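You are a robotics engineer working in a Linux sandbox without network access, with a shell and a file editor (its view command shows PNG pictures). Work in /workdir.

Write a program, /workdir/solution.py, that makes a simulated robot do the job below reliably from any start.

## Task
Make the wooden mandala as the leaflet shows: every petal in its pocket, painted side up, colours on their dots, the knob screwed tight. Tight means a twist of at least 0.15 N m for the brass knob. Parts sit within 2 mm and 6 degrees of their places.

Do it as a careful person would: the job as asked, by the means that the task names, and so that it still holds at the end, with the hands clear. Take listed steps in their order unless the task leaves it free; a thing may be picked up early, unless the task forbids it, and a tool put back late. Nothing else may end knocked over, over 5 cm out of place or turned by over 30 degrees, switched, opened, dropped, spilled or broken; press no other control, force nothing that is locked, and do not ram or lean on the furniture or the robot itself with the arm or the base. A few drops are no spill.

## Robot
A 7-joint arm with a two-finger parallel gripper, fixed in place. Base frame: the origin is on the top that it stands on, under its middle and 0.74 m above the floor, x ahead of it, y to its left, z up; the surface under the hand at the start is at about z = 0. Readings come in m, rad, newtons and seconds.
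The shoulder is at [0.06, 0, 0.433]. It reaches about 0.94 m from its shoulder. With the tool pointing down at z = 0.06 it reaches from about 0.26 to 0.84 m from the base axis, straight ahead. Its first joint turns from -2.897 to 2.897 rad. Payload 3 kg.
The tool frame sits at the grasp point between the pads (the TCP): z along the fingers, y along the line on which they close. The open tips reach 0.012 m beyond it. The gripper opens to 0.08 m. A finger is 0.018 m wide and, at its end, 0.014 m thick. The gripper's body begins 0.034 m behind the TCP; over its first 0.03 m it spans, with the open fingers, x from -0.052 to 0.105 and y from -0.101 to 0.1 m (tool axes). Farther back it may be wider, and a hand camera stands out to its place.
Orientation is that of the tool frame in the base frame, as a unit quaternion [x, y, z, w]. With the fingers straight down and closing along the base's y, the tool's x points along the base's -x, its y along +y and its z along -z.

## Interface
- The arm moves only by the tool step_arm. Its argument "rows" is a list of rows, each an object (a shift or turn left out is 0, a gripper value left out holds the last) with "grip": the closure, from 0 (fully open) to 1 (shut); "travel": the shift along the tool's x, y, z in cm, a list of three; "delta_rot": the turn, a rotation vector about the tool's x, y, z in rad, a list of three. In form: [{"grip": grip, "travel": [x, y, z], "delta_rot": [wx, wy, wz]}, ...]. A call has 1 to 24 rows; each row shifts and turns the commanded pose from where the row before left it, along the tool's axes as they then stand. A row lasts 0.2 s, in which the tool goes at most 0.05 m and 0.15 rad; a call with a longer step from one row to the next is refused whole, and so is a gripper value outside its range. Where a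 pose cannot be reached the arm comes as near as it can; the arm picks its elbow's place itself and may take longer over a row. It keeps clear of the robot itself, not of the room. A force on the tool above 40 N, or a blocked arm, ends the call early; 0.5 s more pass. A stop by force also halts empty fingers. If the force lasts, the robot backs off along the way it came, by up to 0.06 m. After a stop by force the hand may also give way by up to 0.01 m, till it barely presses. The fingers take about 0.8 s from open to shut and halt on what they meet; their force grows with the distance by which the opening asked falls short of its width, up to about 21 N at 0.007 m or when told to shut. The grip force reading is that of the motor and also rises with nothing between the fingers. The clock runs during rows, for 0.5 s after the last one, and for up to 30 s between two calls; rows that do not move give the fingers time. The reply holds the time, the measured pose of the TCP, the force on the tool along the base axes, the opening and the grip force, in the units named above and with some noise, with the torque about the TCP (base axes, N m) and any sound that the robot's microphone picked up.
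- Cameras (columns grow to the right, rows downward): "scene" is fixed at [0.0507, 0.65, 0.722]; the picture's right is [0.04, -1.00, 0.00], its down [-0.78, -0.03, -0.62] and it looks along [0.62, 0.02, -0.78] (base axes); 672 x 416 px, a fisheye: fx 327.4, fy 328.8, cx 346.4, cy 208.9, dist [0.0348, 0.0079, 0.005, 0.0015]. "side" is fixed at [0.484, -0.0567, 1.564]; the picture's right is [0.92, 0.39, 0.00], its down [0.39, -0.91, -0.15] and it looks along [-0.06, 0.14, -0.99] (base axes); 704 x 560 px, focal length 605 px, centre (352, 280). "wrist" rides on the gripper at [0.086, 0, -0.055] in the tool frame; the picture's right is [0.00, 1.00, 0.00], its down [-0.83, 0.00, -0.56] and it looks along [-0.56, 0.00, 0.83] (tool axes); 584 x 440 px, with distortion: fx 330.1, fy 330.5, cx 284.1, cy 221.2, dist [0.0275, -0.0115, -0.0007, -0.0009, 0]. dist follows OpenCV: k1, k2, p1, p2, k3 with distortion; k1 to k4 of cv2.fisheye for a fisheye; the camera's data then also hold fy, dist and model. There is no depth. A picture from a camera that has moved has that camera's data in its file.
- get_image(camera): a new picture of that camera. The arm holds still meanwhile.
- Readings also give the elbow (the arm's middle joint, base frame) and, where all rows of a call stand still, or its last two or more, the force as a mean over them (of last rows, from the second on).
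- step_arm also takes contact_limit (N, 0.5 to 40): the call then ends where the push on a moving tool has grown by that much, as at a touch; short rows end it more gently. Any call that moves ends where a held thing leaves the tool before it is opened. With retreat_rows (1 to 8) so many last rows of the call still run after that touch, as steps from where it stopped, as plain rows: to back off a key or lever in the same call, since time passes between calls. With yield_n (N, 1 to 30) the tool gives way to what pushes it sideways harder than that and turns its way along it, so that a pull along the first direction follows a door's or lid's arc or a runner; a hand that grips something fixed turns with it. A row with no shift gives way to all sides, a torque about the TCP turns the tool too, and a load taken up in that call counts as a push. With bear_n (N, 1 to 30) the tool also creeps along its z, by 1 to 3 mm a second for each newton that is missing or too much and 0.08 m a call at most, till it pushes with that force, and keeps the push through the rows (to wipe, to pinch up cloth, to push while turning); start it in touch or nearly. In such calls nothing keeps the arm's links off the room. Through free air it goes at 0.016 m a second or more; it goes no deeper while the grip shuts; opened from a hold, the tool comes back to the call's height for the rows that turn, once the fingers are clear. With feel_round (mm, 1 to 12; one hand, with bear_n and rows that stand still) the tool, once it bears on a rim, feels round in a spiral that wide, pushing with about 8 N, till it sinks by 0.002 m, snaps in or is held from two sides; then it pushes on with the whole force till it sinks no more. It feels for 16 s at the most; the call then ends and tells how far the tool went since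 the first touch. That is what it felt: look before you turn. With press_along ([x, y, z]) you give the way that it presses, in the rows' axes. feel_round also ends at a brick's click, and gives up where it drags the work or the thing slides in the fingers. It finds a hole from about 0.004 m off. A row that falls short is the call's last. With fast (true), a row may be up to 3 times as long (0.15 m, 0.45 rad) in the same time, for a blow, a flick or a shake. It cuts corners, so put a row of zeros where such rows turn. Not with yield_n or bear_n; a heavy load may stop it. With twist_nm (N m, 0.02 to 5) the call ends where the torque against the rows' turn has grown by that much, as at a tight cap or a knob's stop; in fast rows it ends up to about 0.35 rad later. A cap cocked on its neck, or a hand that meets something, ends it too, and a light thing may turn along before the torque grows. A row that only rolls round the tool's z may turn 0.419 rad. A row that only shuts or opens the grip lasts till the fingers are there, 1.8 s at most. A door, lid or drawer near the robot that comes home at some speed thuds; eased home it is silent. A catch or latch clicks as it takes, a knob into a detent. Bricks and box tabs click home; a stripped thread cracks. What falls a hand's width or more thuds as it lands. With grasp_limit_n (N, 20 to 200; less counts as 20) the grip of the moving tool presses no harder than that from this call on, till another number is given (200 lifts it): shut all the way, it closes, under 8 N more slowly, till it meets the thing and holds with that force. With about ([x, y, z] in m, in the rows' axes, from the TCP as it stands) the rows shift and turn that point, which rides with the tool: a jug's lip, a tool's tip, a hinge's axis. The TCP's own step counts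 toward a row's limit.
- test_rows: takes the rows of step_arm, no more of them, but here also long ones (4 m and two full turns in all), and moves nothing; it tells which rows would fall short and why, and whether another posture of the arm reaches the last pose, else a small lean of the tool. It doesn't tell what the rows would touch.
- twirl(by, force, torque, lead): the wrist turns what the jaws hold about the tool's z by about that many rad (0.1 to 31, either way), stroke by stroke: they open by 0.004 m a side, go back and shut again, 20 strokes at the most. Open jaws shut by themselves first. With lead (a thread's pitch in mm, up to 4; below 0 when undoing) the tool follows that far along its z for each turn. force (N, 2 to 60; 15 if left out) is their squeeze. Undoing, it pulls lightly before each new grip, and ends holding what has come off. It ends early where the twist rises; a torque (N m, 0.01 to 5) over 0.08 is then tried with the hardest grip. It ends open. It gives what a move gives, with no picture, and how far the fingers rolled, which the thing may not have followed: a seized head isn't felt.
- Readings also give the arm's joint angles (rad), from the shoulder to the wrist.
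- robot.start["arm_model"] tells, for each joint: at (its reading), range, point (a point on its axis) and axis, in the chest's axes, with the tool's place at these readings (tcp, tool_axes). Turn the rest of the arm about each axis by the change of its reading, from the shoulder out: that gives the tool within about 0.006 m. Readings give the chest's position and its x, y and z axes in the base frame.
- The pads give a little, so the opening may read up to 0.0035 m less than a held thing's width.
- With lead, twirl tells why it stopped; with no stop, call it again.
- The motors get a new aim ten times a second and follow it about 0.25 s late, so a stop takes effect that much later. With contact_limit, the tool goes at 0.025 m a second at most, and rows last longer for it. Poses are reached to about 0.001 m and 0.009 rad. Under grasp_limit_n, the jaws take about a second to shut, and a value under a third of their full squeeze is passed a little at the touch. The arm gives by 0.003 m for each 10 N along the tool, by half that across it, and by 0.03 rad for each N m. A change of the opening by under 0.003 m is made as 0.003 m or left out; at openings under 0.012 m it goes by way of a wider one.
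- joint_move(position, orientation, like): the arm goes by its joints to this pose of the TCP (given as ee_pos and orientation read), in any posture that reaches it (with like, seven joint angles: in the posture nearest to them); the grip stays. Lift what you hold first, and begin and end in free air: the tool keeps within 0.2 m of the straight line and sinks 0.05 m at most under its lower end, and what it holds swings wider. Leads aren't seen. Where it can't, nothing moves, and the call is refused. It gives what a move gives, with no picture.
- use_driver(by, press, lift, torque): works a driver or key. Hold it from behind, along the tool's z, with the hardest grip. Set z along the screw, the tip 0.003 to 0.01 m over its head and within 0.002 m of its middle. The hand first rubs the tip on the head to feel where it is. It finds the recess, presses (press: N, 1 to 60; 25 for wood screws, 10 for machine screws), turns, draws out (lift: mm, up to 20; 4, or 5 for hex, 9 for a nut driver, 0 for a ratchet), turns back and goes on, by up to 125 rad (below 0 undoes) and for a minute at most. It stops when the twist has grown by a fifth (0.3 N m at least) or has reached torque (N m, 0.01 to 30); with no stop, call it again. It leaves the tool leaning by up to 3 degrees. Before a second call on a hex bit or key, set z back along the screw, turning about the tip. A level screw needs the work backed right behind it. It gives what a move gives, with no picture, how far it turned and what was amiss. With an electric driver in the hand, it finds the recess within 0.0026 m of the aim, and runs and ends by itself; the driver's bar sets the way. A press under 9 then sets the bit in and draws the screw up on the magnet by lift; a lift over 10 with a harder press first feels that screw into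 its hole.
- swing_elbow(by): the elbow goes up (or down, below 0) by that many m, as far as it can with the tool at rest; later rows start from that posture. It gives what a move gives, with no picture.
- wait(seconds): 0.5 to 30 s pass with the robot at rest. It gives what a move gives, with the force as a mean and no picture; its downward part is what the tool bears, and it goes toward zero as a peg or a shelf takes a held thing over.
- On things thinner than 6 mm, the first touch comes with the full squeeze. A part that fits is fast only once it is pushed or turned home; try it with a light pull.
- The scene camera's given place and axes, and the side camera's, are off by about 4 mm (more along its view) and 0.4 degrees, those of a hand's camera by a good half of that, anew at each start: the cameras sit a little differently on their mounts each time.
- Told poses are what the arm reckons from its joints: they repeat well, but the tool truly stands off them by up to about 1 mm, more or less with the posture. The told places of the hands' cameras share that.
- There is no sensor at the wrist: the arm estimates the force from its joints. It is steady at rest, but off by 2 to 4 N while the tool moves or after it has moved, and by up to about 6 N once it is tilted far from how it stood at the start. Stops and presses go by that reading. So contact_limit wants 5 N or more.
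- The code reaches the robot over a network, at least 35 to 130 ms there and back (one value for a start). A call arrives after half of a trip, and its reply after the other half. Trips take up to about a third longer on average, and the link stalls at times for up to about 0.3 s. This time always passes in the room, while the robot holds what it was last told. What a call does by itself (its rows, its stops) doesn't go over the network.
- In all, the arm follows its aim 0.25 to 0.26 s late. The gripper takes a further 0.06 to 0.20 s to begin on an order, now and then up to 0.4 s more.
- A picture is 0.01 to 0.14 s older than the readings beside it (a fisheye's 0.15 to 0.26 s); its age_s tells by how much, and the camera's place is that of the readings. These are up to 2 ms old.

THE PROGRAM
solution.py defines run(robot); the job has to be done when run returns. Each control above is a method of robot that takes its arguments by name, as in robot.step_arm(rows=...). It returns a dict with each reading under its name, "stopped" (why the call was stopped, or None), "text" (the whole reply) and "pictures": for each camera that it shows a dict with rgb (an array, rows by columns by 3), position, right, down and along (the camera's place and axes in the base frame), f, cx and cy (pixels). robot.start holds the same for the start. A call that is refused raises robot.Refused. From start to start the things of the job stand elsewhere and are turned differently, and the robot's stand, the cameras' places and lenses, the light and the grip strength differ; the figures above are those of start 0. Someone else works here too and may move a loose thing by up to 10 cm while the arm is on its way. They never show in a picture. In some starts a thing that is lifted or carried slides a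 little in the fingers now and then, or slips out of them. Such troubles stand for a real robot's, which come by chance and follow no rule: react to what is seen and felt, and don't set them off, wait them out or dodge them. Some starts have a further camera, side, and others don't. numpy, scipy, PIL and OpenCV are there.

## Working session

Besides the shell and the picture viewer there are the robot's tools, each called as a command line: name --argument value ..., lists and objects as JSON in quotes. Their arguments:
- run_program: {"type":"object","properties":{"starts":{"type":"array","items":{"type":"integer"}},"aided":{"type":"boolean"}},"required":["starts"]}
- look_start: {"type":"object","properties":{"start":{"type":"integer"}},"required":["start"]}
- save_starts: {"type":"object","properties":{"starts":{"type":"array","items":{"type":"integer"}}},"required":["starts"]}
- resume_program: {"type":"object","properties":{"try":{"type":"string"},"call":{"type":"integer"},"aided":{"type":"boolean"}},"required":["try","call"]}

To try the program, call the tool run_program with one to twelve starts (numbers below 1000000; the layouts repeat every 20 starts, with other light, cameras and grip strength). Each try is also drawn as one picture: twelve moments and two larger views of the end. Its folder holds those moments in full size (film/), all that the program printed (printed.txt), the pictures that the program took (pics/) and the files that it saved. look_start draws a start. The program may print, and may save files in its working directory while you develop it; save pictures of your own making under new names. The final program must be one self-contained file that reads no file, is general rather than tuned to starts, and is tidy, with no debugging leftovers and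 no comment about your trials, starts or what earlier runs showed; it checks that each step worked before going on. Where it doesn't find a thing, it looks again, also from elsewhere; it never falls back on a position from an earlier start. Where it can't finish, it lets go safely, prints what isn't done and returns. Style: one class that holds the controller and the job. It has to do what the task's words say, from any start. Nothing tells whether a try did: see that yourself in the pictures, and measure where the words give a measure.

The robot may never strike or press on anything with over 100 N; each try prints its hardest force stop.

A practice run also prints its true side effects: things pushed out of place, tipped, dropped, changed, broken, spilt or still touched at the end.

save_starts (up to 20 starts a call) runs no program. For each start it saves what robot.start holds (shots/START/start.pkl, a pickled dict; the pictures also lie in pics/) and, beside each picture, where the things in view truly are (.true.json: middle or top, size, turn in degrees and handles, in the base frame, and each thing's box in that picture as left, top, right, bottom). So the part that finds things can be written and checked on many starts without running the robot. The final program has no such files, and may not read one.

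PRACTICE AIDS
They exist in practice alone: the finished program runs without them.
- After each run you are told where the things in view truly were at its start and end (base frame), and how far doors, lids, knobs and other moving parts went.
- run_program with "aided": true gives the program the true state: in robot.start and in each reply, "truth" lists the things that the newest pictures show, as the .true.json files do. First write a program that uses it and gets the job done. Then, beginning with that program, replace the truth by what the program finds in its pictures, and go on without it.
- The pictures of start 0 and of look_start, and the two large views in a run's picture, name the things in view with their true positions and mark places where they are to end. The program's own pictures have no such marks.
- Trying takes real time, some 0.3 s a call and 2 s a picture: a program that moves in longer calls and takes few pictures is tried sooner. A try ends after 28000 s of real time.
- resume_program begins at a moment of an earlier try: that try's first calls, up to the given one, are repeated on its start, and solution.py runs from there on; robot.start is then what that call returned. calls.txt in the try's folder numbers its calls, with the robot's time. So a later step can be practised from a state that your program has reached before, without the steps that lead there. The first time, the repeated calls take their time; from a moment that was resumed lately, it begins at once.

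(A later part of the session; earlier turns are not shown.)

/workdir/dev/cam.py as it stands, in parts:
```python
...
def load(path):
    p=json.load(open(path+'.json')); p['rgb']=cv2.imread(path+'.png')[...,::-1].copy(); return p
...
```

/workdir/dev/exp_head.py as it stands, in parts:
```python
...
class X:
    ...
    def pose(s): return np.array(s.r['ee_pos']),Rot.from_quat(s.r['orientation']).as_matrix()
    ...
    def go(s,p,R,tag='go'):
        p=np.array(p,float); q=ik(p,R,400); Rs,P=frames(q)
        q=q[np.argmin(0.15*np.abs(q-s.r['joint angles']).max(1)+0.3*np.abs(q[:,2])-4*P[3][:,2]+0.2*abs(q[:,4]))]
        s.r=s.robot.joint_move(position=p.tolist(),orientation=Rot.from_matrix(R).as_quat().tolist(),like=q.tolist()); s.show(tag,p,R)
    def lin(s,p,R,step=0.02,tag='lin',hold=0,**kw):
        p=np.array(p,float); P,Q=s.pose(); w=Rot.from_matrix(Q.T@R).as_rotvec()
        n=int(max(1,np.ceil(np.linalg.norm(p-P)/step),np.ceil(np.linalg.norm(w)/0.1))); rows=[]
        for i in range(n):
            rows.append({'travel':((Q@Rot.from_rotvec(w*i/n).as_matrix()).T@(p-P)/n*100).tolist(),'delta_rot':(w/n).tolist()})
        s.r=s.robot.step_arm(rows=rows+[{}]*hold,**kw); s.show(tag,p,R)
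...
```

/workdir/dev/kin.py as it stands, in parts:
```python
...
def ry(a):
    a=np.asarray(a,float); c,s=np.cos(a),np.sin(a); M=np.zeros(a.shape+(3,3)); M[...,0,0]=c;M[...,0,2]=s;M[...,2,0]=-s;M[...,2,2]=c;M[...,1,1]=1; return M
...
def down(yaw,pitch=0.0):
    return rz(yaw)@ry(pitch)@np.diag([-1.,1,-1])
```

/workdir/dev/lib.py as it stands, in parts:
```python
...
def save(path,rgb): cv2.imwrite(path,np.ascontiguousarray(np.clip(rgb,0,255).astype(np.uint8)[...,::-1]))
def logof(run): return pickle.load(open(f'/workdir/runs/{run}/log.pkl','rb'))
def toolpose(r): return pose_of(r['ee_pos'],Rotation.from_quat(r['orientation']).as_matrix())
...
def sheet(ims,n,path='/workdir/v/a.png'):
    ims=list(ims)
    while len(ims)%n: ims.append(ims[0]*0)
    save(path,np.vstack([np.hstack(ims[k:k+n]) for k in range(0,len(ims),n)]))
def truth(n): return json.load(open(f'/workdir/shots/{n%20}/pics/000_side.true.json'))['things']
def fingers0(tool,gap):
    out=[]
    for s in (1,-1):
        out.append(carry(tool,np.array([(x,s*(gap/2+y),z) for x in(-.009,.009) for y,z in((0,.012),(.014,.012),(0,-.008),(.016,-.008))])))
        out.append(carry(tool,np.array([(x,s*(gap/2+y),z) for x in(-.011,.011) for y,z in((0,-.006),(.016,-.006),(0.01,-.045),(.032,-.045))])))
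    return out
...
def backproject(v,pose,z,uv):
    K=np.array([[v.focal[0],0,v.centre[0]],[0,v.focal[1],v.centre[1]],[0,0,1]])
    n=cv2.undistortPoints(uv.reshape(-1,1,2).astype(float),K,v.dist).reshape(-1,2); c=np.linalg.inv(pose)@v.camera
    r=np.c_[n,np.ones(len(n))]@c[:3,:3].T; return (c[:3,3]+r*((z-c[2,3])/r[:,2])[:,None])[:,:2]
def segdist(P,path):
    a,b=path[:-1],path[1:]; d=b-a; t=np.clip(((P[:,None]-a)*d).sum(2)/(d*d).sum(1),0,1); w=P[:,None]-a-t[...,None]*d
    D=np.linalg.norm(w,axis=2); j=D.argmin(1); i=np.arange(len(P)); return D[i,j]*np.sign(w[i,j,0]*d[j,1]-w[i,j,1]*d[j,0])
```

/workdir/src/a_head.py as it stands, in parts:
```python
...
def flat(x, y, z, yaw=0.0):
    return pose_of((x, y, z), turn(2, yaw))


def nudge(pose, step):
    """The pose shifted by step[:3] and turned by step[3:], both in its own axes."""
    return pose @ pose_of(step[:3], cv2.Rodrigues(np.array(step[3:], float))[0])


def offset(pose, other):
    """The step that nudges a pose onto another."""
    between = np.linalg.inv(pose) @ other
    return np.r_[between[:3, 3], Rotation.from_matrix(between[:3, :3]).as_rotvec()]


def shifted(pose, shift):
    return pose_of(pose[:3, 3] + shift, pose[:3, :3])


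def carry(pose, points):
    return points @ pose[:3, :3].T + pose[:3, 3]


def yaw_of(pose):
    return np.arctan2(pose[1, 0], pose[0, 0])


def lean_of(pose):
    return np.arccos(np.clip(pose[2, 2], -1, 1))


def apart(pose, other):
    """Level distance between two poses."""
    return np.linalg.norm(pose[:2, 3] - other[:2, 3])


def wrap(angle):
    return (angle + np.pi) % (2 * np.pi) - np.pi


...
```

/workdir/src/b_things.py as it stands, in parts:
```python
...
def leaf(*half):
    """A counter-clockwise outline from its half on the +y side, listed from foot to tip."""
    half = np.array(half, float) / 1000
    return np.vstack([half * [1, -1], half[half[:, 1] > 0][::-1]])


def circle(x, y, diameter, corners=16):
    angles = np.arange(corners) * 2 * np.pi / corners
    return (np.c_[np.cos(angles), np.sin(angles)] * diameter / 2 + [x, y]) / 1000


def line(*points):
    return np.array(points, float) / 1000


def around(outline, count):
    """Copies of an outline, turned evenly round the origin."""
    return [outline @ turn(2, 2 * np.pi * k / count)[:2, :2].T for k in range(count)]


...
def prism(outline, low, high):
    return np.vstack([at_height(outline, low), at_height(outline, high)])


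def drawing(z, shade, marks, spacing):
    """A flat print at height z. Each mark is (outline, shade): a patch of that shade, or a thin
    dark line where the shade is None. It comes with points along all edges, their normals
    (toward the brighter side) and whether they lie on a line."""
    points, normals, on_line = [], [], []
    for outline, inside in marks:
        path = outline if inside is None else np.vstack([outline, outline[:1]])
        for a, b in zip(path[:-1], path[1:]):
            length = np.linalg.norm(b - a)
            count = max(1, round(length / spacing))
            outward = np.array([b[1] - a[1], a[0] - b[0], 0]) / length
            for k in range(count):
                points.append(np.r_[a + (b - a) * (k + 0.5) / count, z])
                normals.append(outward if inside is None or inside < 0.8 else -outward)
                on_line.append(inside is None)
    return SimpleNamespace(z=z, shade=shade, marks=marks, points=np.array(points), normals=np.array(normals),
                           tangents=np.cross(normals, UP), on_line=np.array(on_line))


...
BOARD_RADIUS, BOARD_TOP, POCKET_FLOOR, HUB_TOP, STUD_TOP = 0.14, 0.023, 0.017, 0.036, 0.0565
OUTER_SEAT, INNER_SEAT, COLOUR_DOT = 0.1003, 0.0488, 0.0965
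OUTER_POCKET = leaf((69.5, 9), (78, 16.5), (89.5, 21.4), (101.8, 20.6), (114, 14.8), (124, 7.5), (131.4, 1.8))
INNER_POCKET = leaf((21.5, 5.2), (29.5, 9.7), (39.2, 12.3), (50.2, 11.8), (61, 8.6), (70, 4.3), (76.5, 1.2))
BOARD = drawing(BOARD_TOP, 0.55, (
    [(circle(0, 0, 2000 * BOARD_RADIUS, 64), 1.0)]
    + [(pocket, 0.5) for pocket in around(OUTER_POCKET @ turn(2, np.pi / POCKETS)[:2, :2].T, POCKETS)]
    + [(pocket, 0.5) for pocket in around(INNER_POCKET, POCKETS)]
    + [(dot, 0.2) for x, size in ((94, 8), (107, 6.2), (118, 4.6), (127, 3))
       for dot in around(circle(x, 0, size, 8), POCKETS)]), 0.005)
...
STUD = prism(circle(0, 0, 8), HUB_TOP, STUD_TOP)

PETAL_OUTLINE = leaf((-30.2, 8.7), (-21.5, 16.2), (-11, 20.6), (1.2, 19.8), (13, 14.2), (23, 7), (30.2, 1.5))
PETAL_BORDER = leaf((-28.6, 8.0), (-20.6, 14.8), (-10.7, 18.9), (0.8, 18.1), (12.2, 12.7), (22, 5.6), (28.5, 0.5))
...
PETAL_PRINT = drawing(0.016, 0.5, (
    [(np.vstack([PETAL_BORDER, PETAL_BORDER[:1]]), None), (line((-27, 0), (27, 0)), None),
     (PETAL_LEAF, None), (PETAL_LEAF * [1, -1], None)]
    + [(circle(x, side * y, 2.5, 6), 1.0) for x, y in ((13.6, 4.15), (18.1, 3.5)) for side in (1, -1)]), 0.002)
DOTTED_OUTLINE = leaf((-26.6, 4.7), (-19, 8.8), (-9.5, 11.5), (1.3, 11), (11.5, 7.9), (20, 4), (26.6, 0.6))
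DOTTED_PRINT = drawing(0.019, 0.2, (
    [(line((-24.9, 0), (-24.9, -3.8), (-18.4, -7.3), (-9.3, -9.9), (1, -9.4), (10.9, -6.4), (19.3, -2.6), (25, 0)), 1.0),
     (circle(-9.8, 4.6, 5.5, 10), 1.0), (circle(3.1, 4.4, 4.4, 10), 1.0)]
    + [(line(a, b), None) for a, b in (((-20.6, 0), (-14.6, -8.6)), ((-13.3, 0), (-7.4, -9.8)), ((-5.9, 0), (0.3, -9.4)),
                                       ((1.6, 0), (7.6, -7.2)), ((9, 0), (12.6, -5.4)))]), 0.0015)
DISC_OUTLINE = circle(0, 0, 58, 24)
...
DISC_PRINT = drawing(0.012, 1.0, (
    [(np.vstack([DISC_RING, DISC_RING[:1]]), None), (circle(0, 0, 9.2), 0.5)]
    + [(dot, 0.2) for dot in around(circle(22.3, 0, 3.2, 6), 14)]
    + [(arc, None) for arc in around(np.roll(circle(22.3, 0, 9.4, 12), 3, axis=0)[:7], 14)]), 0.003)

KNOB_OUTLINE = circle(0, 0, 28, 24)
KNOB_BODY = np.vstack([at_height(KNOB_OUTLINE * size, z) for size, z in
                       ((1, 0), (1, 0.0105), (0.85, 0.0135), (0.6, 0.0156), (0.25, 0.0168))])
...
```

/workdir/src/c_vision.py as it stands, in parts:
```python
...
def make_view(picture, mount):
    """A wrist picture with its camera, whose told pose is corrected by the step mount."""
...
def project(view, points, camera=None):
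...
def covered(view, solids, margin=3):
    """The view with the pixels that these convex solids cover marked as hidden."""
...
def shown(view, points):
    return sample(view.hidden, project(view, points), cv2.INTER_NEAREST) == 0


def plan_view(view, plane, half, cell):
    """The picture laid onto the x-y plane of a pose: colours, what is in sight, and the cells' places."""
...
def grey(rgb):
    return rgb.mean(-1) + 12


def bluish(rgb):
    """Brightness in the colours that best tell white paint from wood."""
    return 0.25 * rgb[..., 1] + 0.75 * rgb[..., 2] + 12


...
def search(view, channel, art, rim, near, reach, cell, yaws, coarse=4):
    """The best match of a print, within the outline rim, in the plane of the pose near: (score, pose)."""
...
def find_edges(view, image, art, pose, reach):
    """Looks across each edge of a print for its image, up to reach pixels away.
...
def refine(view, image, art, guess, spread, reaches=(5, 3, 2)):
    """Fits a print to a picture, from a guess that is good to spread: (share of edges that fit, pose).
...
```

```bash
cd /workdir/src; python - <<'E'
s=open('b_things.py').read()
s=s.replace("leaf((69.5, 9), (78, 16.5), (89.5, 21.4), (101.8, 20.6), (114, 14.8), (124, 7.5), (131.4, 1.8))","leaf((69.5, 9), (78.5, 17), (89.5, 21.5), (101.8, 20.6), (114.1, 14.7), (124.1, 7.8), (131.4, 1.7))")
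s=s.replace("leaf((21.5, 5.2), (29.5, 9.7), (39.2, 12.3), (50.2, 11.8), (61, 8.6), (70, 4.3), (76.5, 1.2))","leaf((21.5, 5.2), (29.4, 9.7), (39.2, 12.3), (50.2, 11.8), (61.1, 8.5), (69.8, 4.6), (76.4, 1.1))")
s=s.replace("((94, 8), (107, 6.2), (118, 4.6), (127, 3))","((94, 8.5), (107, 6.5), (118, 4.6), (127, 3))")
open('b_things.py','w').write(s)
E
cd ../dev; cat > u3.py <<'E'
from lib import *
B,m=pickle.load(open('cal18.pkl','rb'))
L4=logof('004_start18'); L5=logof('005_start18')
def V(l): return covered(make_view(l[2],m),fingers0(toolpose(l[1]),l[1]['finger_gap']),2)
T=truth(18); ims=[]; out={}
jobs=[(L4[i],'red petal') for i in (21,22,23)]+[(L4[i],'pink petal') for i in (24,25)]+[(L4[24],'blue petal'),(L4[37],'green petal'),(L4[38],'green petal')]+[(L5[i],'red petal') for i in (0,1)]+[(L4[i],'dotted petal') for i in range(26,32)]+[(L5[i],'dotted petal') for i in (7,8)]+[(L4[i],'scalloped disc') for i in (34,35,36)]+[(L5[i],'scalloped disc') for i in (14,15)]
for l,name in jobs:
    v=V(l); t=min([t for t in T if t['name']==name],key=lambda t:np.hypot(*(project(v,np.array(t['centre']))-[284,221])))
    art,rim,yaws={'d':(DOTTED_PRINT,DOTTED_OUTLINE,48),'s':(DISC_PRINT,DISC_OUTLINE,-5)}.get(name[0],(PETAL_PRINT,PETAL_OUTLINE,48))
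    yaws=np.arange(yaws)*2*np.pi/yaws if yaws>0 else np.arange(5)*2*np.pi/14/5
    t0=time.time(); s,p=search(v,grey,art,rim,flat(t['centre'][0]+.004,t['centre'][1]-.003,0),0.015,0.001,yaws,3); t1=time.time()
    q,p2=refine(v,grey(v.rgb),art,p,[.003,.003,.002,.05,.05,.1],(4,3,2))
    print(name,round(s,2),round(q,2),(p2[:3,3]-[*t['centre'][:2],0])*1e3,round(np.degrees(wrap(yaw_of(p2)-np.radians(t['yaw']))),1),round(np.degrees(lean_of(p2)),1),round(t1-t0,2),round(time.time()-t1,2))
    rgb,seen,_=plan_view(v,nudge(p2,[0,0,art.z,0,0,0]),0.033,0.0001); out.setdefault(name[0] if name[0] in 'ds' else 'p',[]).append((v,p2,rgb,seen))
pickle.dump(out,open('prints.pkl','wb'))
for k,art in (('p',PETAL_PRINT),('d',DOTTED_PRINT),('s',DISC_PRINT)):
    im=np.mean([grey(r)/np.median(grey(r)[300:360,300:360]) for _,_,r,_ in out[k]],0); im=np.clip(im/np.percentile(im,99.5)*255,0,255).astype(np.uint8); im=np.dstack([im]*3)
    for P in art.points: cv2.circle(im,(int(P[0]*1e4+330),int(P[1]*1e4+330)),1,(255,0,0),-1)
    ims.append(im)
sheet(ims,3)
E
python u3.py
```

```text
red petal 0.69 0.91 [ 0.4754  0.7854 -1.255 ] -0.2 0.6 0.12 0.02
red petal 0.53 0.95 [ 0.6581  1.1295 -1.2578] -0.2 0.3 0.12 0.02
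red petal 0.6 0.95 [ 0.6633  0.3498 -1.3268] -0.3 0.5 0.13 0.03
pink petal 0.56 0.95 [ 0.5518  1.2072 -1.0189] -0.1 0.3 0.11 0.02
pink petal 0.59 0.97 [ 0.6534  1.0301 -1.1159] -0.0 0.1 0.13 0.03
blue petal 0.65 0.94 [ 0.5982  1.3288 -1.1951] -0.2 0.3 0.13 0.03
green petal 0.49 0.91 [ 0.8446  0.5887 -0.9467] -0.2 0.3 0.13 0.03
green petal 0.51 0.93 [ 0.5366  0.191  -1.0463] -0.1 0.5 0.09 0.03
red petal 0.69 0.92 [ 0.4703  0.5939 -0.6599] -0.2 0.2 0.12 0.03
red petal 0.68 0.88 [ 0.4556  0.4685 -0.6673] -0.3 0.1 0.12 0.03
dotted petal 0.86 0.94 [-0.4427  0.5998 -0.792 ] 0.5 1.4 0.11 0.03
dotted petal 0.8 0.97 [-0.2437  0.8164 -0.6453] 0.5 0.5 0.11 0.02
dotted petal 0.85 0.96 [-0.4668  0.7697  0.004 ] 0.5 0.6 0.11 0.03
dotted petal 0.81 0.96 [ 0.3227  1.2459 -0.8354] 0.5 0.7 0.11 0.03
dotted petal 0.79 0.94 [ 0.2601  0.8867 -0.5397] 0.5 0.6 0.11 0.03
dotted petal 0.83 0.95 [-0.034   1.5083 -0.2506] 0.6 0.4 0.11 0.03
dotted petal 0.84 0.95 [-0.3469  0.8239 -0.6612] 0.5 0.6 0.12 0.03
dotted petal 0.79 0.93 [-0.4802  1.6267 -1.105 ] 0.5 0.9 0.1 0.02
scalloped disc 0.64 0.89 [1.2752 0.5157 0.9457] 154.0 0.0 0.02 0.03
scalloped disc 0.67 1.0 [1.3769 1.2583 0.9506] 154.0 0.1 0.02 0.03
scalloped disc 0.68 1.0 [2.325  0.9742 1.0245] 154.0 0.0 0.03 0.04
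scalloped disc 0.65 0.97 [1.1674 0.9814 0.9986] 154.0 0.1 0.03 0.04
scalloped disc 0.75 0.83 [1.1328 1.0477 0.1229] 154.0 0.1 0.02 0.03
```

View /workdir/v/a.png

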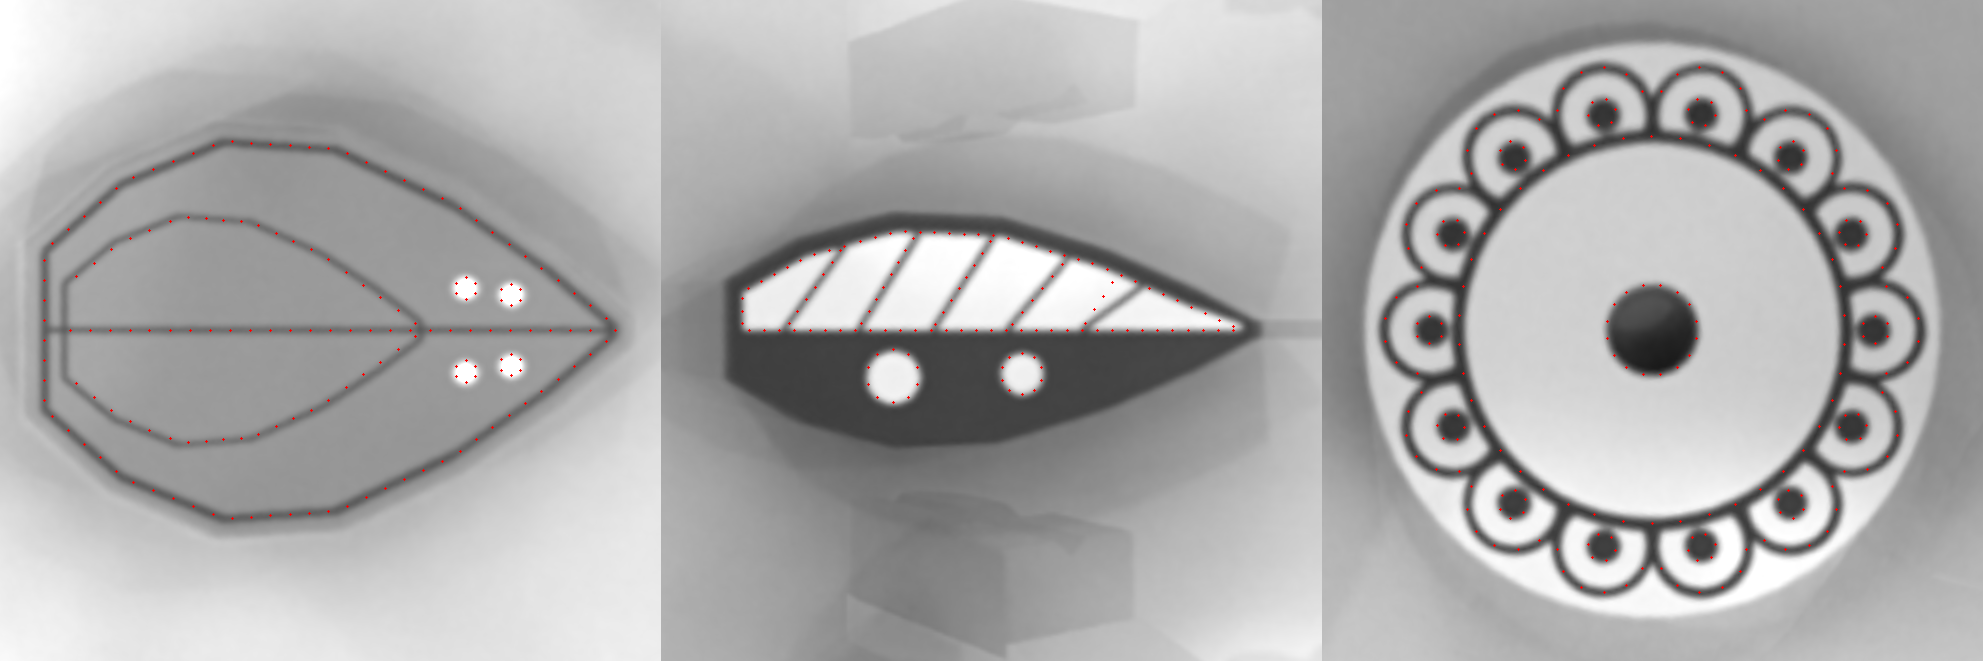

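```bash
cd /workdir/dev; cat > u4.py <<'E'
from lib import *
from scipy.optimize import least_squares
out=pickle.load(open('prints.pkl','rb'))
cl=lambda o:np.vstack([o,o[:1]])
def pts(k,marks,z):
    art=drawing(z,.5,marks,0.0004); P=[]
    for v,p,_,_ in out[k]:
        e=find_edges(v,grey(v.rgb),art,p,2); P.append(backproject(v,p,z,e.pixels))
    return np.vstack(P)*1e3
def fit(name,k,z,f,x0,shade):
    x=np.array(x0,float).ravel()
    for _ in range(2):
        P=pts(k,[(f(x),shade)],z); g=(lambda o:o) if shade is None else cl
        s=least_squares(lambda x_:np.r_[segdist(P,g(f(x_))*1e3),(x_-np.ravel(x0))*.3],x,loss='cauchy',f_scale=.08); x=s.x
    print(name,np.round(x,2).tolist(),np.median(abs(s.fun)).round(3))
z=.016
fit('border','p',z,lambda x:cl(leaf(*x.reshape(-1,2))),PETAL_BORDER[7:][::-1]*1e3,None)
fit('leaf','p',z,lambda x:cl(leaf(*x.reshape(-1,2))),[(-26.5,4.7),(-21.5,8.8),(-15,11.3),(-8,10.8),(-1,7.8),(5,4),(9.6,0.5)],None)
fit('vein','p',z,lambda x:line((-25,x[0]),(26,x[1])),[0,0],None)
for c in ((13.6,4.15),(18.1,3.5),(13.6,-4.15),(18.1,-3.5)): fit('dot','p',z,lambda x:circle(*x,24),[*c,2.7],1.0)
z=.019
fit('white','d',z,lambda x:line(*x.reshape(-1,2)),[(-24.9, 0), (-24.9, -3.8), (-18.4, -7.3), (-9.3, -9.9), (1, -9.4), (10.9, -6.4), (19.3, -2.8), (25, -0.3)],1.0)
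for c in ((-9.8,4.6,5.6),(3.1,4.4,4.4)): fit('dot','d',z,lambda x:circle(*x,24),c,1.0)
for a,b in (((-20.6, 0), (-14.6, -8.6)), ((-13.3, 0), (-7.4, -9.8)), ((-5.9, 0), (0.3, -9.4)),((1.6, 0), (7.6, -7.2)), ((9, 0), (15, -4.4))):
    a,b=np.array(a),np.array(b); a,b=a+(b-a)*(1/abs(b[1])),b-(b-a)*(1/abs(b[1]))
    fit(f'hatch {a[1]:.2f} {b[1]:.2f}','d',z,lambda x:line((x[0],a[1]),(x[1],b[1])),[a[0],b[0]],None)
z=.012
fit('ring','s',z,lambda x:cl(circle(*x,96)),[0,0,38.8],None)
fit('hole','s',z,lambda x:circle(*x,48),[0,0,9.2],.5)
for sg in (1,-1):
  fit('dot','s',z,lambda x:circle(*x,24),[sg*22.3,0,3.2],.2)
fit('arc','s',z,lambda x:np.roll(circle(*x,24),6,axis=0)[:13],[22.3,0,9.4],None)
fit('rim','s',z,lambda x:circle(*x,96),[0,0,57.6],1.0)
fit('dotted outline','d',.019,lambda x:leaf(*x.reshape(-1,2)),DOTTED_OUTLINE[7:][::-1]*1e3,0.2)
E
python u4.py
```

```text
border [-28.57, 7.91, -20.94, 14.62, -10.67, 18.86, 0.49, 18.08, 12.39, 12.43, 21.56, 6.18, 28.06, 0.71] 0.024
leaf [-26.59, 4.74, -21.61, 8.86, -15.16, 11.43, -8.01, 10.86, -1.0, 7.74, 4.52, 4.19, 8.95, 0.92] 0.028
vein [-0.04, -0.03] 0.021
dot [13.52, 4.25, 2.2] 0.031
dot [18.1, 3.59, 2.19] 0.036
dot [13.52, -4.23, 2.2] 0.035
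dot [18.1, -3.56, 2.23] 0.035
white [-24.85, -0.02, -24.83, -3.75, -18.46, -7.42, -9.36, -9.84, 0.95, -9.39, 11.36, -6.14, 19.44, -2.57, 27.02, -0.0] 0.025
dot [-9.79, 4.71, 5.31] 0.028
dot [3.09, 4.36, 4.12] 0.027
hatch -1.00 -7.60 [-20.09, -15.19] 0.016
hatch -1.00 -8.80 [-12.72, -7.78] 0.014
hatch -1.00 -8.40 [-5.26, -0.41] 0.013
hatch -1.00 -6.20 [2.34, 6.8] 0.02
hatch -1.00 -3.40 [10.2, 13.68] 0.029
ring [-0.0, -0.01, 38.78] 0.042
hole [-0.01, -0.03, 9.1] 0.032
dot [22.14, 0.03, 3.25] 0.039
dot [-22.14, -0.01, 3.21] 0.047
arc [22.13, 0.01, 9.42] 0.016
rim [-0.01, -0.03, 57.45] 0.037
dotted outline [-26.47, 5.18, -19.13, 9.26, -9.92, 11.75, 0.77, 11.29, 11.55, 8.05, 20.09, 4.26, 26.55, 1.01] 0.146
```

```bash
cd /workdir/src; python - <<'E'
s=open('b_things.py').read()
a=s.index("PETAL_OUTLINE = "); b=s.index("KNOB_OUTLINE = ")
s=s[:a]+'''PETAL_OUTLINE = leaf((-30.2, 8.7), (-21.8, 16.1), (-11, 20.6), (1, 19.8), (13.2, 14), (23, 7.2), (30.2, 1.1))
PETAL_PRINT = drawing(0.016, 0.5, (
    [(closed(leaf((-28.57, 7.91), (-20.94, 14.62), (-10.67, 18.86), (0.49, 18.08), (12.39, 12.43), (21.56, 6.18),
                  (28.06, 0.71))), None),
     (closed(leaf((-26.59, 4.74), (-21.61, 8.86), (-15.16, 11.43), (-8.01, 10.86), (-1, 7.74), (4.52, 4.19),
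                  (8.95, 0.92))), None),
     (line((-25, 0), (26, 0)), None)]
    + [(circle(x, side * y, 2.25, 6), 1.0) for x, y in ((13.52, 4.24), (18.1, 3.57)) for side in (1, -1)]), 0.002)

DOTTED_OUTLINE = leaf((-26.6, 4.8), (-19.1, 8.9), (-9.7, 11.5), (1, 11), (11.5, 7.8), (20, 4.1), (26.6, 0.7))
DOTTED_PRINT = drawing(0.019, 0.2, (
    [(line((-24.85, 0), (-24.85, -3.75), (-18.46, -7.42), (-9.36, -9.84), (0.95, -9.39), (11.36, -6.14),
           (19.44, -2.57), (24.5, -0.5), (24.5, 0)), 1.0),
     (circle(-9.79, 4.71, 5.35, 10), 1.0), (circle(3.09, 4.36, 4.15, 10), 1.0)]
    + [(line((x, -1), end), None) for x, end in ((-20.09, (-16.3, -6.1)), (-12.72, (-7.78, -8.8)), (-5.26, (-0.41, -8.4)),
                                                 (2.34, (6.8, -6.2)), (10.2, (13.68, -3.4)))]), 0.0015)

DISC_OUTLINE = circle(0, 0, 58, 24)
DISC_PRINT = drawing(0.012, 1.0, (
    [(closed(circle(0, 0, 39.15, 42)), None), (circle(0, 0, 9.2), 0.5)]
    + [(dot, 0.2) for dot in around(circle(22.35, 0, 3.25, 6), 14)]
    + [(arc, None) for arc in around(np.roll(circle(22.35, 0, 9.5, 12), 3, axis=0)[:7], 14)]), 0.003)

'''+s[b:]
s=s.replace("return (np.c_[np.cos(angles), np.sin(angles)] * diameter / 2 + [x, y]) / 1000","return (np.c_[np.cos(angles), np.sin(angles)] * diameter / 2 / np.cos(np.pi / corners) + [x, y]) / 1000")
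s=s.replace('''def around(''','''def closed(outline):
    return np.vstack([outline, outline[:1]])


def around(''')
s=s.replace("np.vstack([outline, outline[:1]])\n        for","closed(outline)\n        for")
s=s.replace("((94, 8.5), (107, 6.5), (118, 4.6), (127, 3))","((94, 8.1), (107, 6.2), (118, 4.4), (127, 2.8))").replace("circle(0, 0, 2000 * BOARD_RADIUS, 64)","circle(0, 0, 279.8, 160)")
open('b_things.py','w').write(s)
E
cd ../dev; cat > u5.py <<'E'
from lib import *
B,m=pickle.load(open('cal18.pkl','rb')); L5=logof('005_start18')
def V(l): return covered(make_view(l[2],m),fingers0(toolpose(l[1]),l[1]['finger_gap']),2)
def tp(l,name,near=None):
    c=[t for t in l[3] if t['name']==name]
    if not c: return None
    t=min(c,key=lambda t:np.hypot(t['centre'][0]-.405,t['centre'][1]-.049)); h={'r':.008,'d':.0095,'s':.006}[name[0]]
    return flat(t['centre'][0],t['centre'][1],t['centre'][2]-h,np.radians(t['yaw']))
for i in (6,13,18,19,20,25,26,27,31):
    l=L5[i]; v=V(l); tool=toolpose(l[1]); held=[]
    if i in(18,19): held=[carry(tp(l,'scalloped disc'),prism(DISC_OUTLINE,0,.012))]
    if i in(25,26,27): held=[carry(shifted(flat(*tool[:3,3]),[0,0,-.0135]),KNOB_BODY)]
    v=covered(v,held+[carry(B,STUD)])
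    sol=[carry(tp(l,n),prism(o,0,h)) for n,o,h in(('red petal',PETAL_OUTLINE,.016),('dotted petal',DOTTED_OUTLINE,.019),('scalloped disc',DISC_OUTLINE,.012)) if tp(l,n) is not None]
    q,b=refine(covered(v,sol),bluish(v.rgb),BOARD,B,[.005,.005,.001,.002,.002,.05]); print(i,l[0],'board',round(q,2),offset(B,b)*1e3)
    for name,art,rim,r,z in(('red petal',PETAL_PRINT,PETAL_OUTLINE,OUTER_SEAT,.017),('dotted petal',DOTTED_PRINT,DOTTED_OUTLINE,INNER_SEAT,.017),('scalloped disc',DISC_PRINT,DISC_OUTLINE,0,.036)):
        p=tp(l,name)
        if p is None or apart(p,B)>.12 or shown(v,carry(p,art.points)).mean()<.5: continue
        q,p2=refine(v,grey(v.rgb),art,p,[.003,.003,.003,.02,.02,.1],(5,3,2)); rel=np.linalg.inv(b)@p2
        k=np.round(np.arctan2(rel[1,3],rel[0,3])/(np.pi/7)) if r else 0
        print('    ',name,round(q,2),offset(flat(0,0,0,k*np.pi/7)@flat(r,0,z),rel)*1e3)
for i,name,art in [(i,'red petal',PETAL_PRINT) for i in (0,1,2,3,4,5)]+[(i,'dotted petal',DOTTED_PRINT) for i in range(7,13)]+[(i,'scalloped disc',DISC_PRINT) for i in range(14,20)]:
    l=L5[i]; v=V(l); tool=toolpose(l[1]); c=[t for t in l[3] if t['name']==name]; t=min(c,key=lambda t:np.linalg.norm(t['centre']-tool[:3,3]))
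    p=flat(*t['centre'][:2],t['centre'][2]-art.z/2,np.radians(t['yaw']))
    q,p2=refine(v,grey(v.rgb),art,p,[.003,.003,.003,.05,.05,.1],(12,6,3,2)); rel=np.linalg.inv(tool)@p2
    print(i,l[0],name,round(q,2),'world',(p2[:3,3])*1e3,'in tool',rel[:3,3]*1e3,np.degrees(Rotation.from_matrix(p2[:3,:3]).as_euler('xyz')).round(2))
E
python u5.py
```

```text
6 after board 1.0 [ 0.1044  0.0406 -0.1884 -0.2255  0.2238  0.1182]
     red petal 1.0 [ 0.0464  0.2925 -0.3963  0.7463  1.2187 -1.0143]
13 after board 1.0 [-0.093  -0.1031 -0.3676  0.2992  0.1274  0.1845]
     red petal 1.0 [ 0.1426  0.3884 -0.4975  1.4884  1.2818 -0.1485]
     dotted petal 0.99 [ 0.51   -0.4614 -0.3    -0.2433 -8.3264  4.2144]
18 over board 0.99 [ 0.2696  0.1633 -0.187  -0.6515 -0.3579  0.2755]
19 in board 0.97 [-0.1269  0.0628 -0.1129 -0.6062 -0.128   0.0816]
20 after board 0.99 [-0.0001 -0.0308 -0.0618 -0.3575  0.1284  0.1651]
     red petal 0.98 [ 0.0305  0.2891 -0.137   0.1997  2.9436 -1.6034]
     dotted petal 0.83 [ 0.3201 -0.4673 -0.1314  3.4634 -1.3226  5.0575]
     scalloped disc 1.0 [    0.7656    -0.5752     0.3373    -1.4112     0.8942 -2416.3113]
25 over board 0.99 [ 0.0592  0.0282 -0.0096 -0.5436 -0.0266  0.2807]
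     dotted petal 0.77 [ 0.1548 -0.3755 -0.0157  5.2685  1.0646  3.3679]
     scalloped disc 1.0 [    0.7841    -0.6226     0.3219    -0.6399    -0.8062 -2416.484 ]
26 in board 0.99 [-0.3003  0.7728  0.0123 -0.1493 -0.0538  0.4102]
27 tw board 0.99 [ 0.4958  0.5421 -0.0249 -0.6819 -0.1112 -3.6714]
     red petal 0.96 [-0.0022  0.3153 -0.1123  5.0671  2.3159 -0.1325]
     scalloped disc 0.98 [    0.7841    -0.5506     0.354     -0.3679    -0.3079 -2416.2384]
31 end board 1.0 [-3.45    0.9946 -0.1754 -0.7168  0.3489  9.3155]
     dotted petal 0.78 [ 0.141  -0.3702  0.0129  3.021   2.6539  1.5342]
     scalloped disc 0.94 [    0.7754    -0.5769     0.2939    -1.4407    -0.0985 -2416.6853]
0 pre red petal 1.0 world [501.4547 235.613   -0.6288] in tool [-6.2619  1.1615 80.2467] [  0.04   0.13 -72.26]
1 at red petal 1.0 world [501.4487 235.5298  -0.6379] in tool [-6.7892  1.0196 19.983 ] [  0.07   0.04 -72.33]
2 shut red petal 1.0 world [500.979  235.2401  -0.5843] in tool [-6.6671  0.3551 20.0296] [ -0.11   0.13 -72.16]
3 lifted red petal 0.87 world [501.5097 235.4517  68.9995] in tool [-6.6865  0.4162 20.1118] [ -0.22  -0.51 -72.16]
4 over red petal 0.94 world [476.2349 -21.7685  42.8805] in tool [-7.0043  0.3727 19.8195] [ -0.2   -0.32 -45.05]
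5 in red petal 1.0 world [476.0652 -21.5931  16.6142] in tool [-6.7046  0.2702 20.0813] [ -0.16  -0.24 -45.01]
7 pre dotted petal 1.0 world [362.691  299.0138  -0.8173] in tool [-25.0731   0.4467  76.3118] [ 0.33 -0.78 89.48]
8 at dotted petal 0.98 world [362.5644 299.5861  -1.0217] in tool [-7.1338  0.9821 19.6904] [ 0.41 -0.74 89.52]
9 shut dotted petal 0.98 world [363.5894 299.9101  -0.9713] in tool [-7.4671 -0.0681 19.5339] [-0.12 -0.79 90.21]
10 lifted dotted petal 0.98 world [362.8201 299.2557  68.4284] in tool [-7.7843 -0.5411 19.546 ] [-0.28 -0.84 89.68]
11 over dotted petal 0.97 world [446.2241  75.4534  41.084 ] in tool [-7.4903  0.3983 19.575 ] [-0.14 -0.88 33.28]
12 in dotted petal 0.98 world [447.8485  76.6638  20.6003] in tool [-7.8331  0.3174 19.5561] [-0.17 -1.85 33.11]
14 pre scalloped disc 1.0 world [ 217.6138 -418.7542   -0.1907] in tool [-1.1124  1.3667 74.4921] [   0.06   -0.09 -138.29]
15 at scalloped disc 0.95 world [ 217.5997 -418.7101   -0.447 ] in tool [ 0.0536  1.3938 15.2419] [   0.12   -0.04 -138.28]
16 shut scalloped disc 0.94 world [ 216.9261 -419.2865   -0.3897] in tool [-0.2358  0.3351 15.0913] [   0.15   -0.05 -137.97]
17 lifted scalloped disc 0.95 world [ 216.0845 -418.6634   69.0663] in tool [-0.193   0.186  14.8325] [  -0.66    0.41 -137.95]
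18 over scalloped disc 0.94 world [405.5124  49.7773  61.5416] in tool [-0.274   1.0964 15.1584] [  -0.46    0.36 -106.31]
19 in scalloped disc 0.89 world [405.8475  48.828   35.998 ] in tool [-0.1317  0.3187 14.9006] [   0.11    0.02 -106.22]
```

```bash
cd /workdir/dev; cat > u6.py <<'E'
from lib import *
rows={}; ims=[]
leafs={}
EDGE=drawing(0.003,0.65,[(line((166,-211.5),(230,-211.5),(230,211.5),(166,211.5)),1.0)],0.01)
RIM=line((146,-240),(186,-240),(186,240),(146,240))
for n in range(20,30):
    vs=[covered(make_view(l[2],np.zeros(6)),fingers0(toolpose(l[1]),l[1]['finger_gap']),8) for l in logof(f'008_start{n}')]
    s,p,v=max([(*search(v,bluish,BOARD,circle(0,0,296,32),flat(0.35,0,0),0.5,0.003,np.arange(12)*2*np.pi/7/12,5),v) for v in vs],key=lambda t:t[0])
    q,B=refine(v,bluish(v.rgb),BOARD,p,[.01,.01,.0001,.0001,.0001,.1],(4,3,2))
    res=[]
    for v in vs:
        t=time.time(); s,p=search(v,blueness,EDGE,RIM,flat(*B[:2,3],0),0.1,0.005,np.arange(120)*np.pi/60,4); res.append((s,p))
        print(n,round(s,2),(p[:2,3]-B[:2,3]),round(np.degrees(yaw_of(p))),round(time.time()-t,2),end=' | ')
    print(); leafs[n]=(B,max(res,key=lambda t:t[0])[1])
pickle.dump(leafs,open('leafs.pkl','wb'))
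E
python u6.py
```

```text
20 0.73 [0.01 0.02] -45 0.61 | 20 0.76 [0.01  0.025] -45 0.59 | 20 0.56 [0.015 0.02 ] -45 0.62 | 
21 0.72 [-0.005 -0.02 ] 0 0.6 | 21 0.77 [-0.005 -0.015] 0 0.65 | 21 0.66 [ 0.   -0.02] 0 0.67 | 
22 0.64 [-0.005  0.005] -90 0.62 | 22 0.81 [0.    0.005] -90 0.66 | 22 0.39 [ 0.005 -0.02 ] 66 0.65 | 
23 0.85 [ 0.005 -0.005] -45 0.63 | 23 0.83 [0.01 0.  ] -45 0.63 | 23 0.64 [ 0.005 -0.01 ] -45 0.65 | 
24 0.44 [-0.025 -0.005] -87 0.57 | 24 0.82 [-0.02  0.  ] -90 0.63 | 24 0.29 [ 0.055 -0.02 ] 90 0.6 | 
25 0.85 [0.   0.01] 0 0.72 | 25 0.66 [0.005 0.01 ] 0 0.69 | 25 0.83 [0.    0.005] 0 0.63 | 
26 0.69 [0.025 0.015] -45 0.65 | 26 0.83 [0.025 0.02 ] -45 0.57 | 26 0.35 [0.08 0.1 ] 51 0.48 | 
27 0.85 [0.01  0.005] 0 0.63 | 27 0.76 [0.01  0.005] 0 0.65 | 27 0.85 [ 0.01  -0.005] 0 0.67 | 
28 0.81 [0.01 0.  ] 0 0.64 | 28 0.66 [0.015 0.01 ] 0 0.64 | 28 0.82 [0.01 0.  ] 0 0.62 | 
29 0.83 [0.005 0.   ] 0 0.62 | 29 0.69 [0.01 0.  ] 0 0.64 | 29 0.83 [0.005 0.   ] 0 0.62 | 
```

```bash
cd /workdir/dev; cat > u7.py <<'E'
from lib import *
leafs=pickle.load(open('leafs.pkl','rb')); rows={}; uv=[]
def sheet_solid(L): return carry(L,np.array([(0.166+x,y,z) for y in(-.2115,.2115) for x,z in((0,0),(0.1515,.2624),(0.195,0))]))
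for n in range(20,30):
    B,L=leafs[n]
    for t in truth(n): uv.append(carry(np.linalg.inv(flat(*B[:2,3],0,yaw_of(L))),np.array(t['centre']))[:2])
    for l in logof(f'008_start{n}'):
        v=covered(make_view(l[2],np.zeros(6)),fingers0(toolpose(l[1]),l[1]['finger_gap'])+[sheet_solid(L)],8)
        for t in truth(n):
            c=np.array(t['centre'])
            if not shown(v,c+np.array([[.03,0,0],[-.03,0,0],[0,.03,0],[0,-.03,0]])).all() or c[0]<0.2 and abs(c[1]-.04)<.22: continue
            rgb,seen,_=plan_view(v,flat(*c),0.07,0.002); x=rgb[31:40,31:40].reshape(-1,3); bg=np.median(rgb[seen],0)
            rows.setdefault(t['name'],[]).append((np.median(x,0),bg))
uv=np.array(uv); print('v range',uv[:,0].min(),uv[:,0].max(),'u',uv[:,1].min(),uv[:,1].max())
im=np.full((900,1800,3),255,np.uint8)
for name,r in rows.items():
    r=np.array(r); d=np.log(r[:,0]+20)-np.log(r[:,1]+20); print(name,len(r),np.median(r[:,0],0),np.median(r[:,1],0),'d',np.median(d,0),d.min(0),d.max(0))
    for (x,bg),dd in zip(r,d):
        col=tuple(int(a) for a in x); cv2.circle(im,(int(450+(dd[0]-dd[1])*300),int(450-(dd[2]-dd[1])*300)),4,col,-1)
        a=np.log(x+20); cv2.circle(im,(int(1350+(a[0]-a[1])*300),int(450-(a[2]-a[1])*300)),4,col,-1)
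        a=np.log(bg+20); cv2.circle(im,(int(1350+(a[0]-a[1])*300),int(450-(a[2]-a[1])*300)),2,(200,160,120),-1)
cv2.drawMarker(im,(450,450),(0,0,0)); cv2.drawMarker(im,(1350,450),(0,0,0))
save('../v/a.png',im)
E
python u7.py
```

```text
v range -0.30091999642469647 0.30084413923621517 u -0.48430021311366533 0.47922822680091043
red petal 17 [192.0156  61.0938  62.9268] [193.6816 161.7695 130.1172] d [-0.0273 -0.8181 -0.5915] [-0.0703 -0.8735 -0.6596] [ 0.0095 -0.7024 -0.4988]
orange petal 13 [179.7588  97.084   35.1875] [143.2812 122.5352  97.2598] d [ 0.1276 -0.2436 -0.7858] [-0.0455 -0.3735 -0.8691] [ 0.2274 -0.1453 -0.5961]
yellow petal 17 [226.75   172.6797  42.8555] [197.0557 158.71   124.4434] d [ 0.138   0.0725 -0.7764] [-0.0044  0.0443 -0.9192] [ 0.2037  0.1206 -0.567 ]
green petal 16 [ 44.9077 102.332   54.8389] [153.0269 131.2144 100.3838] d [-0.9455 -0.1963 -0.462 ] [-1.0287 -0.2848 -0.5963] [-0.8322 -0.1166 -0.3931]
purple petal 14 [ 88.0664  57.2715 120.4624] [148.5791 128.5625 104.1807] d [-0.4699 -0.7015  0.1124] [-0.5642 -0.8424  0.0217] [-0.3663 -0.5645  0.16  ]
pink petal 18 [212.2178 108.626  142.7344] [190.5254 153.5361 126.3457] d [ 0.08   -0.3157  0.0987] [-0.005  -0.3552  0.0678] [ 0.3319 -0.1103  0.2822]
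dotted petal 110 [134.8696 130.0894 125.9102] [182.7217 150.3125 121.9238] d [-0.248  -0.1272  0.0509] [-1.2324 -1.1259 -0.9257] [0.1383 0.2209 0.3691]
brass knob 16 [129.5386  96.6562  30.2031] [154.7334 134.322  109.3086] d [-0.1639 -0.2805 -0.9378] [-0.2602 -0.338  -1.0148] [ 0.0151 -0.1048 -0.6654]
scalloped disc 13 [183.0117 177.0693 167.9375] [145.416  133.3818 106.875 ] d [0.1669 0.2645 0.3929] [0.0715 0.1574 0.3233] [0.238  0.3032 0.4372]
blue petal 15 [ 55.7754  88.9092 157.5   ] [195.5859 157.0312 126.877 ] d [-0.9956 -0.4872  0.1781] [-1.085  -0.5615  0.1381] [-0.8738 -0.4163  0.2148]
```

View /workdir/v/a.png

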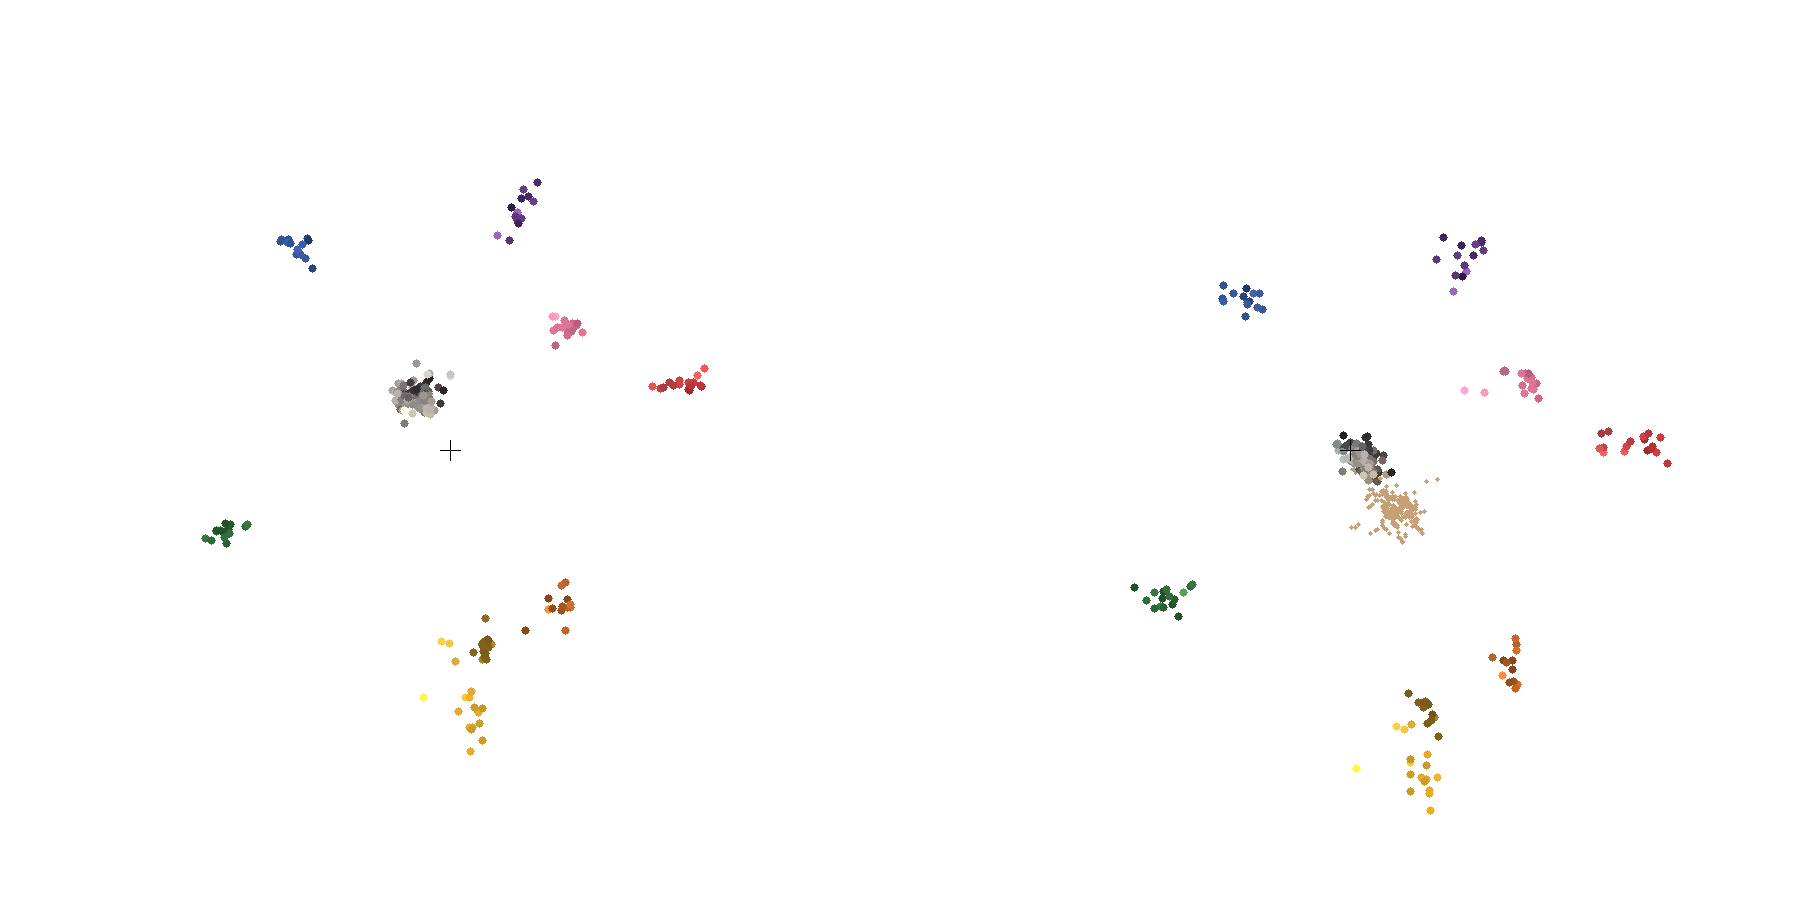

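```bash
cd /workdir; cat dev/kin.py dev/exp_head.py > solution.py; cat >> solution.py <<'E'
def run(robot):
    x=X(robot); x.show=lambda *a,**k:None; P,Q=x.pose()
    x.lin([P[0],P[1],0.42],Q,step=0.04)
    rx=lambda a:Rot.from_rotvec([a,0,0]).as_matrix()
    for name,R in [(f'tilt {t}',down(0,t)) for t in (0,0.7,0.9,1.1,1.3,1.5)]+[(f'cam {t}',down(np.pi-0.001,t)) for t in (-0.3,-0.5,-0.7,-0.9)]+[(f'roll {t}',ry(-t)@down(np.pi/2,0)) for t in (0.45,0.8)]:
        try:
            if name[:3]!='til' or name=='tilt 0': x.go([0.56,0.02,0.25],R)
            x.go([0.56,0.02,0.10],R); x.lin([0.56,0.02,0.0],R,step=0.005,contact_limit=6)
            print(name,x.r['ee_pos'],x.r['force'],x.r['moment'],x.r['stopped'])
            x.lin([0.56,0.02,0.12],R)
        except Exception as e: print(name,repr(e)[:200])
E
```

```text
(no output)
```

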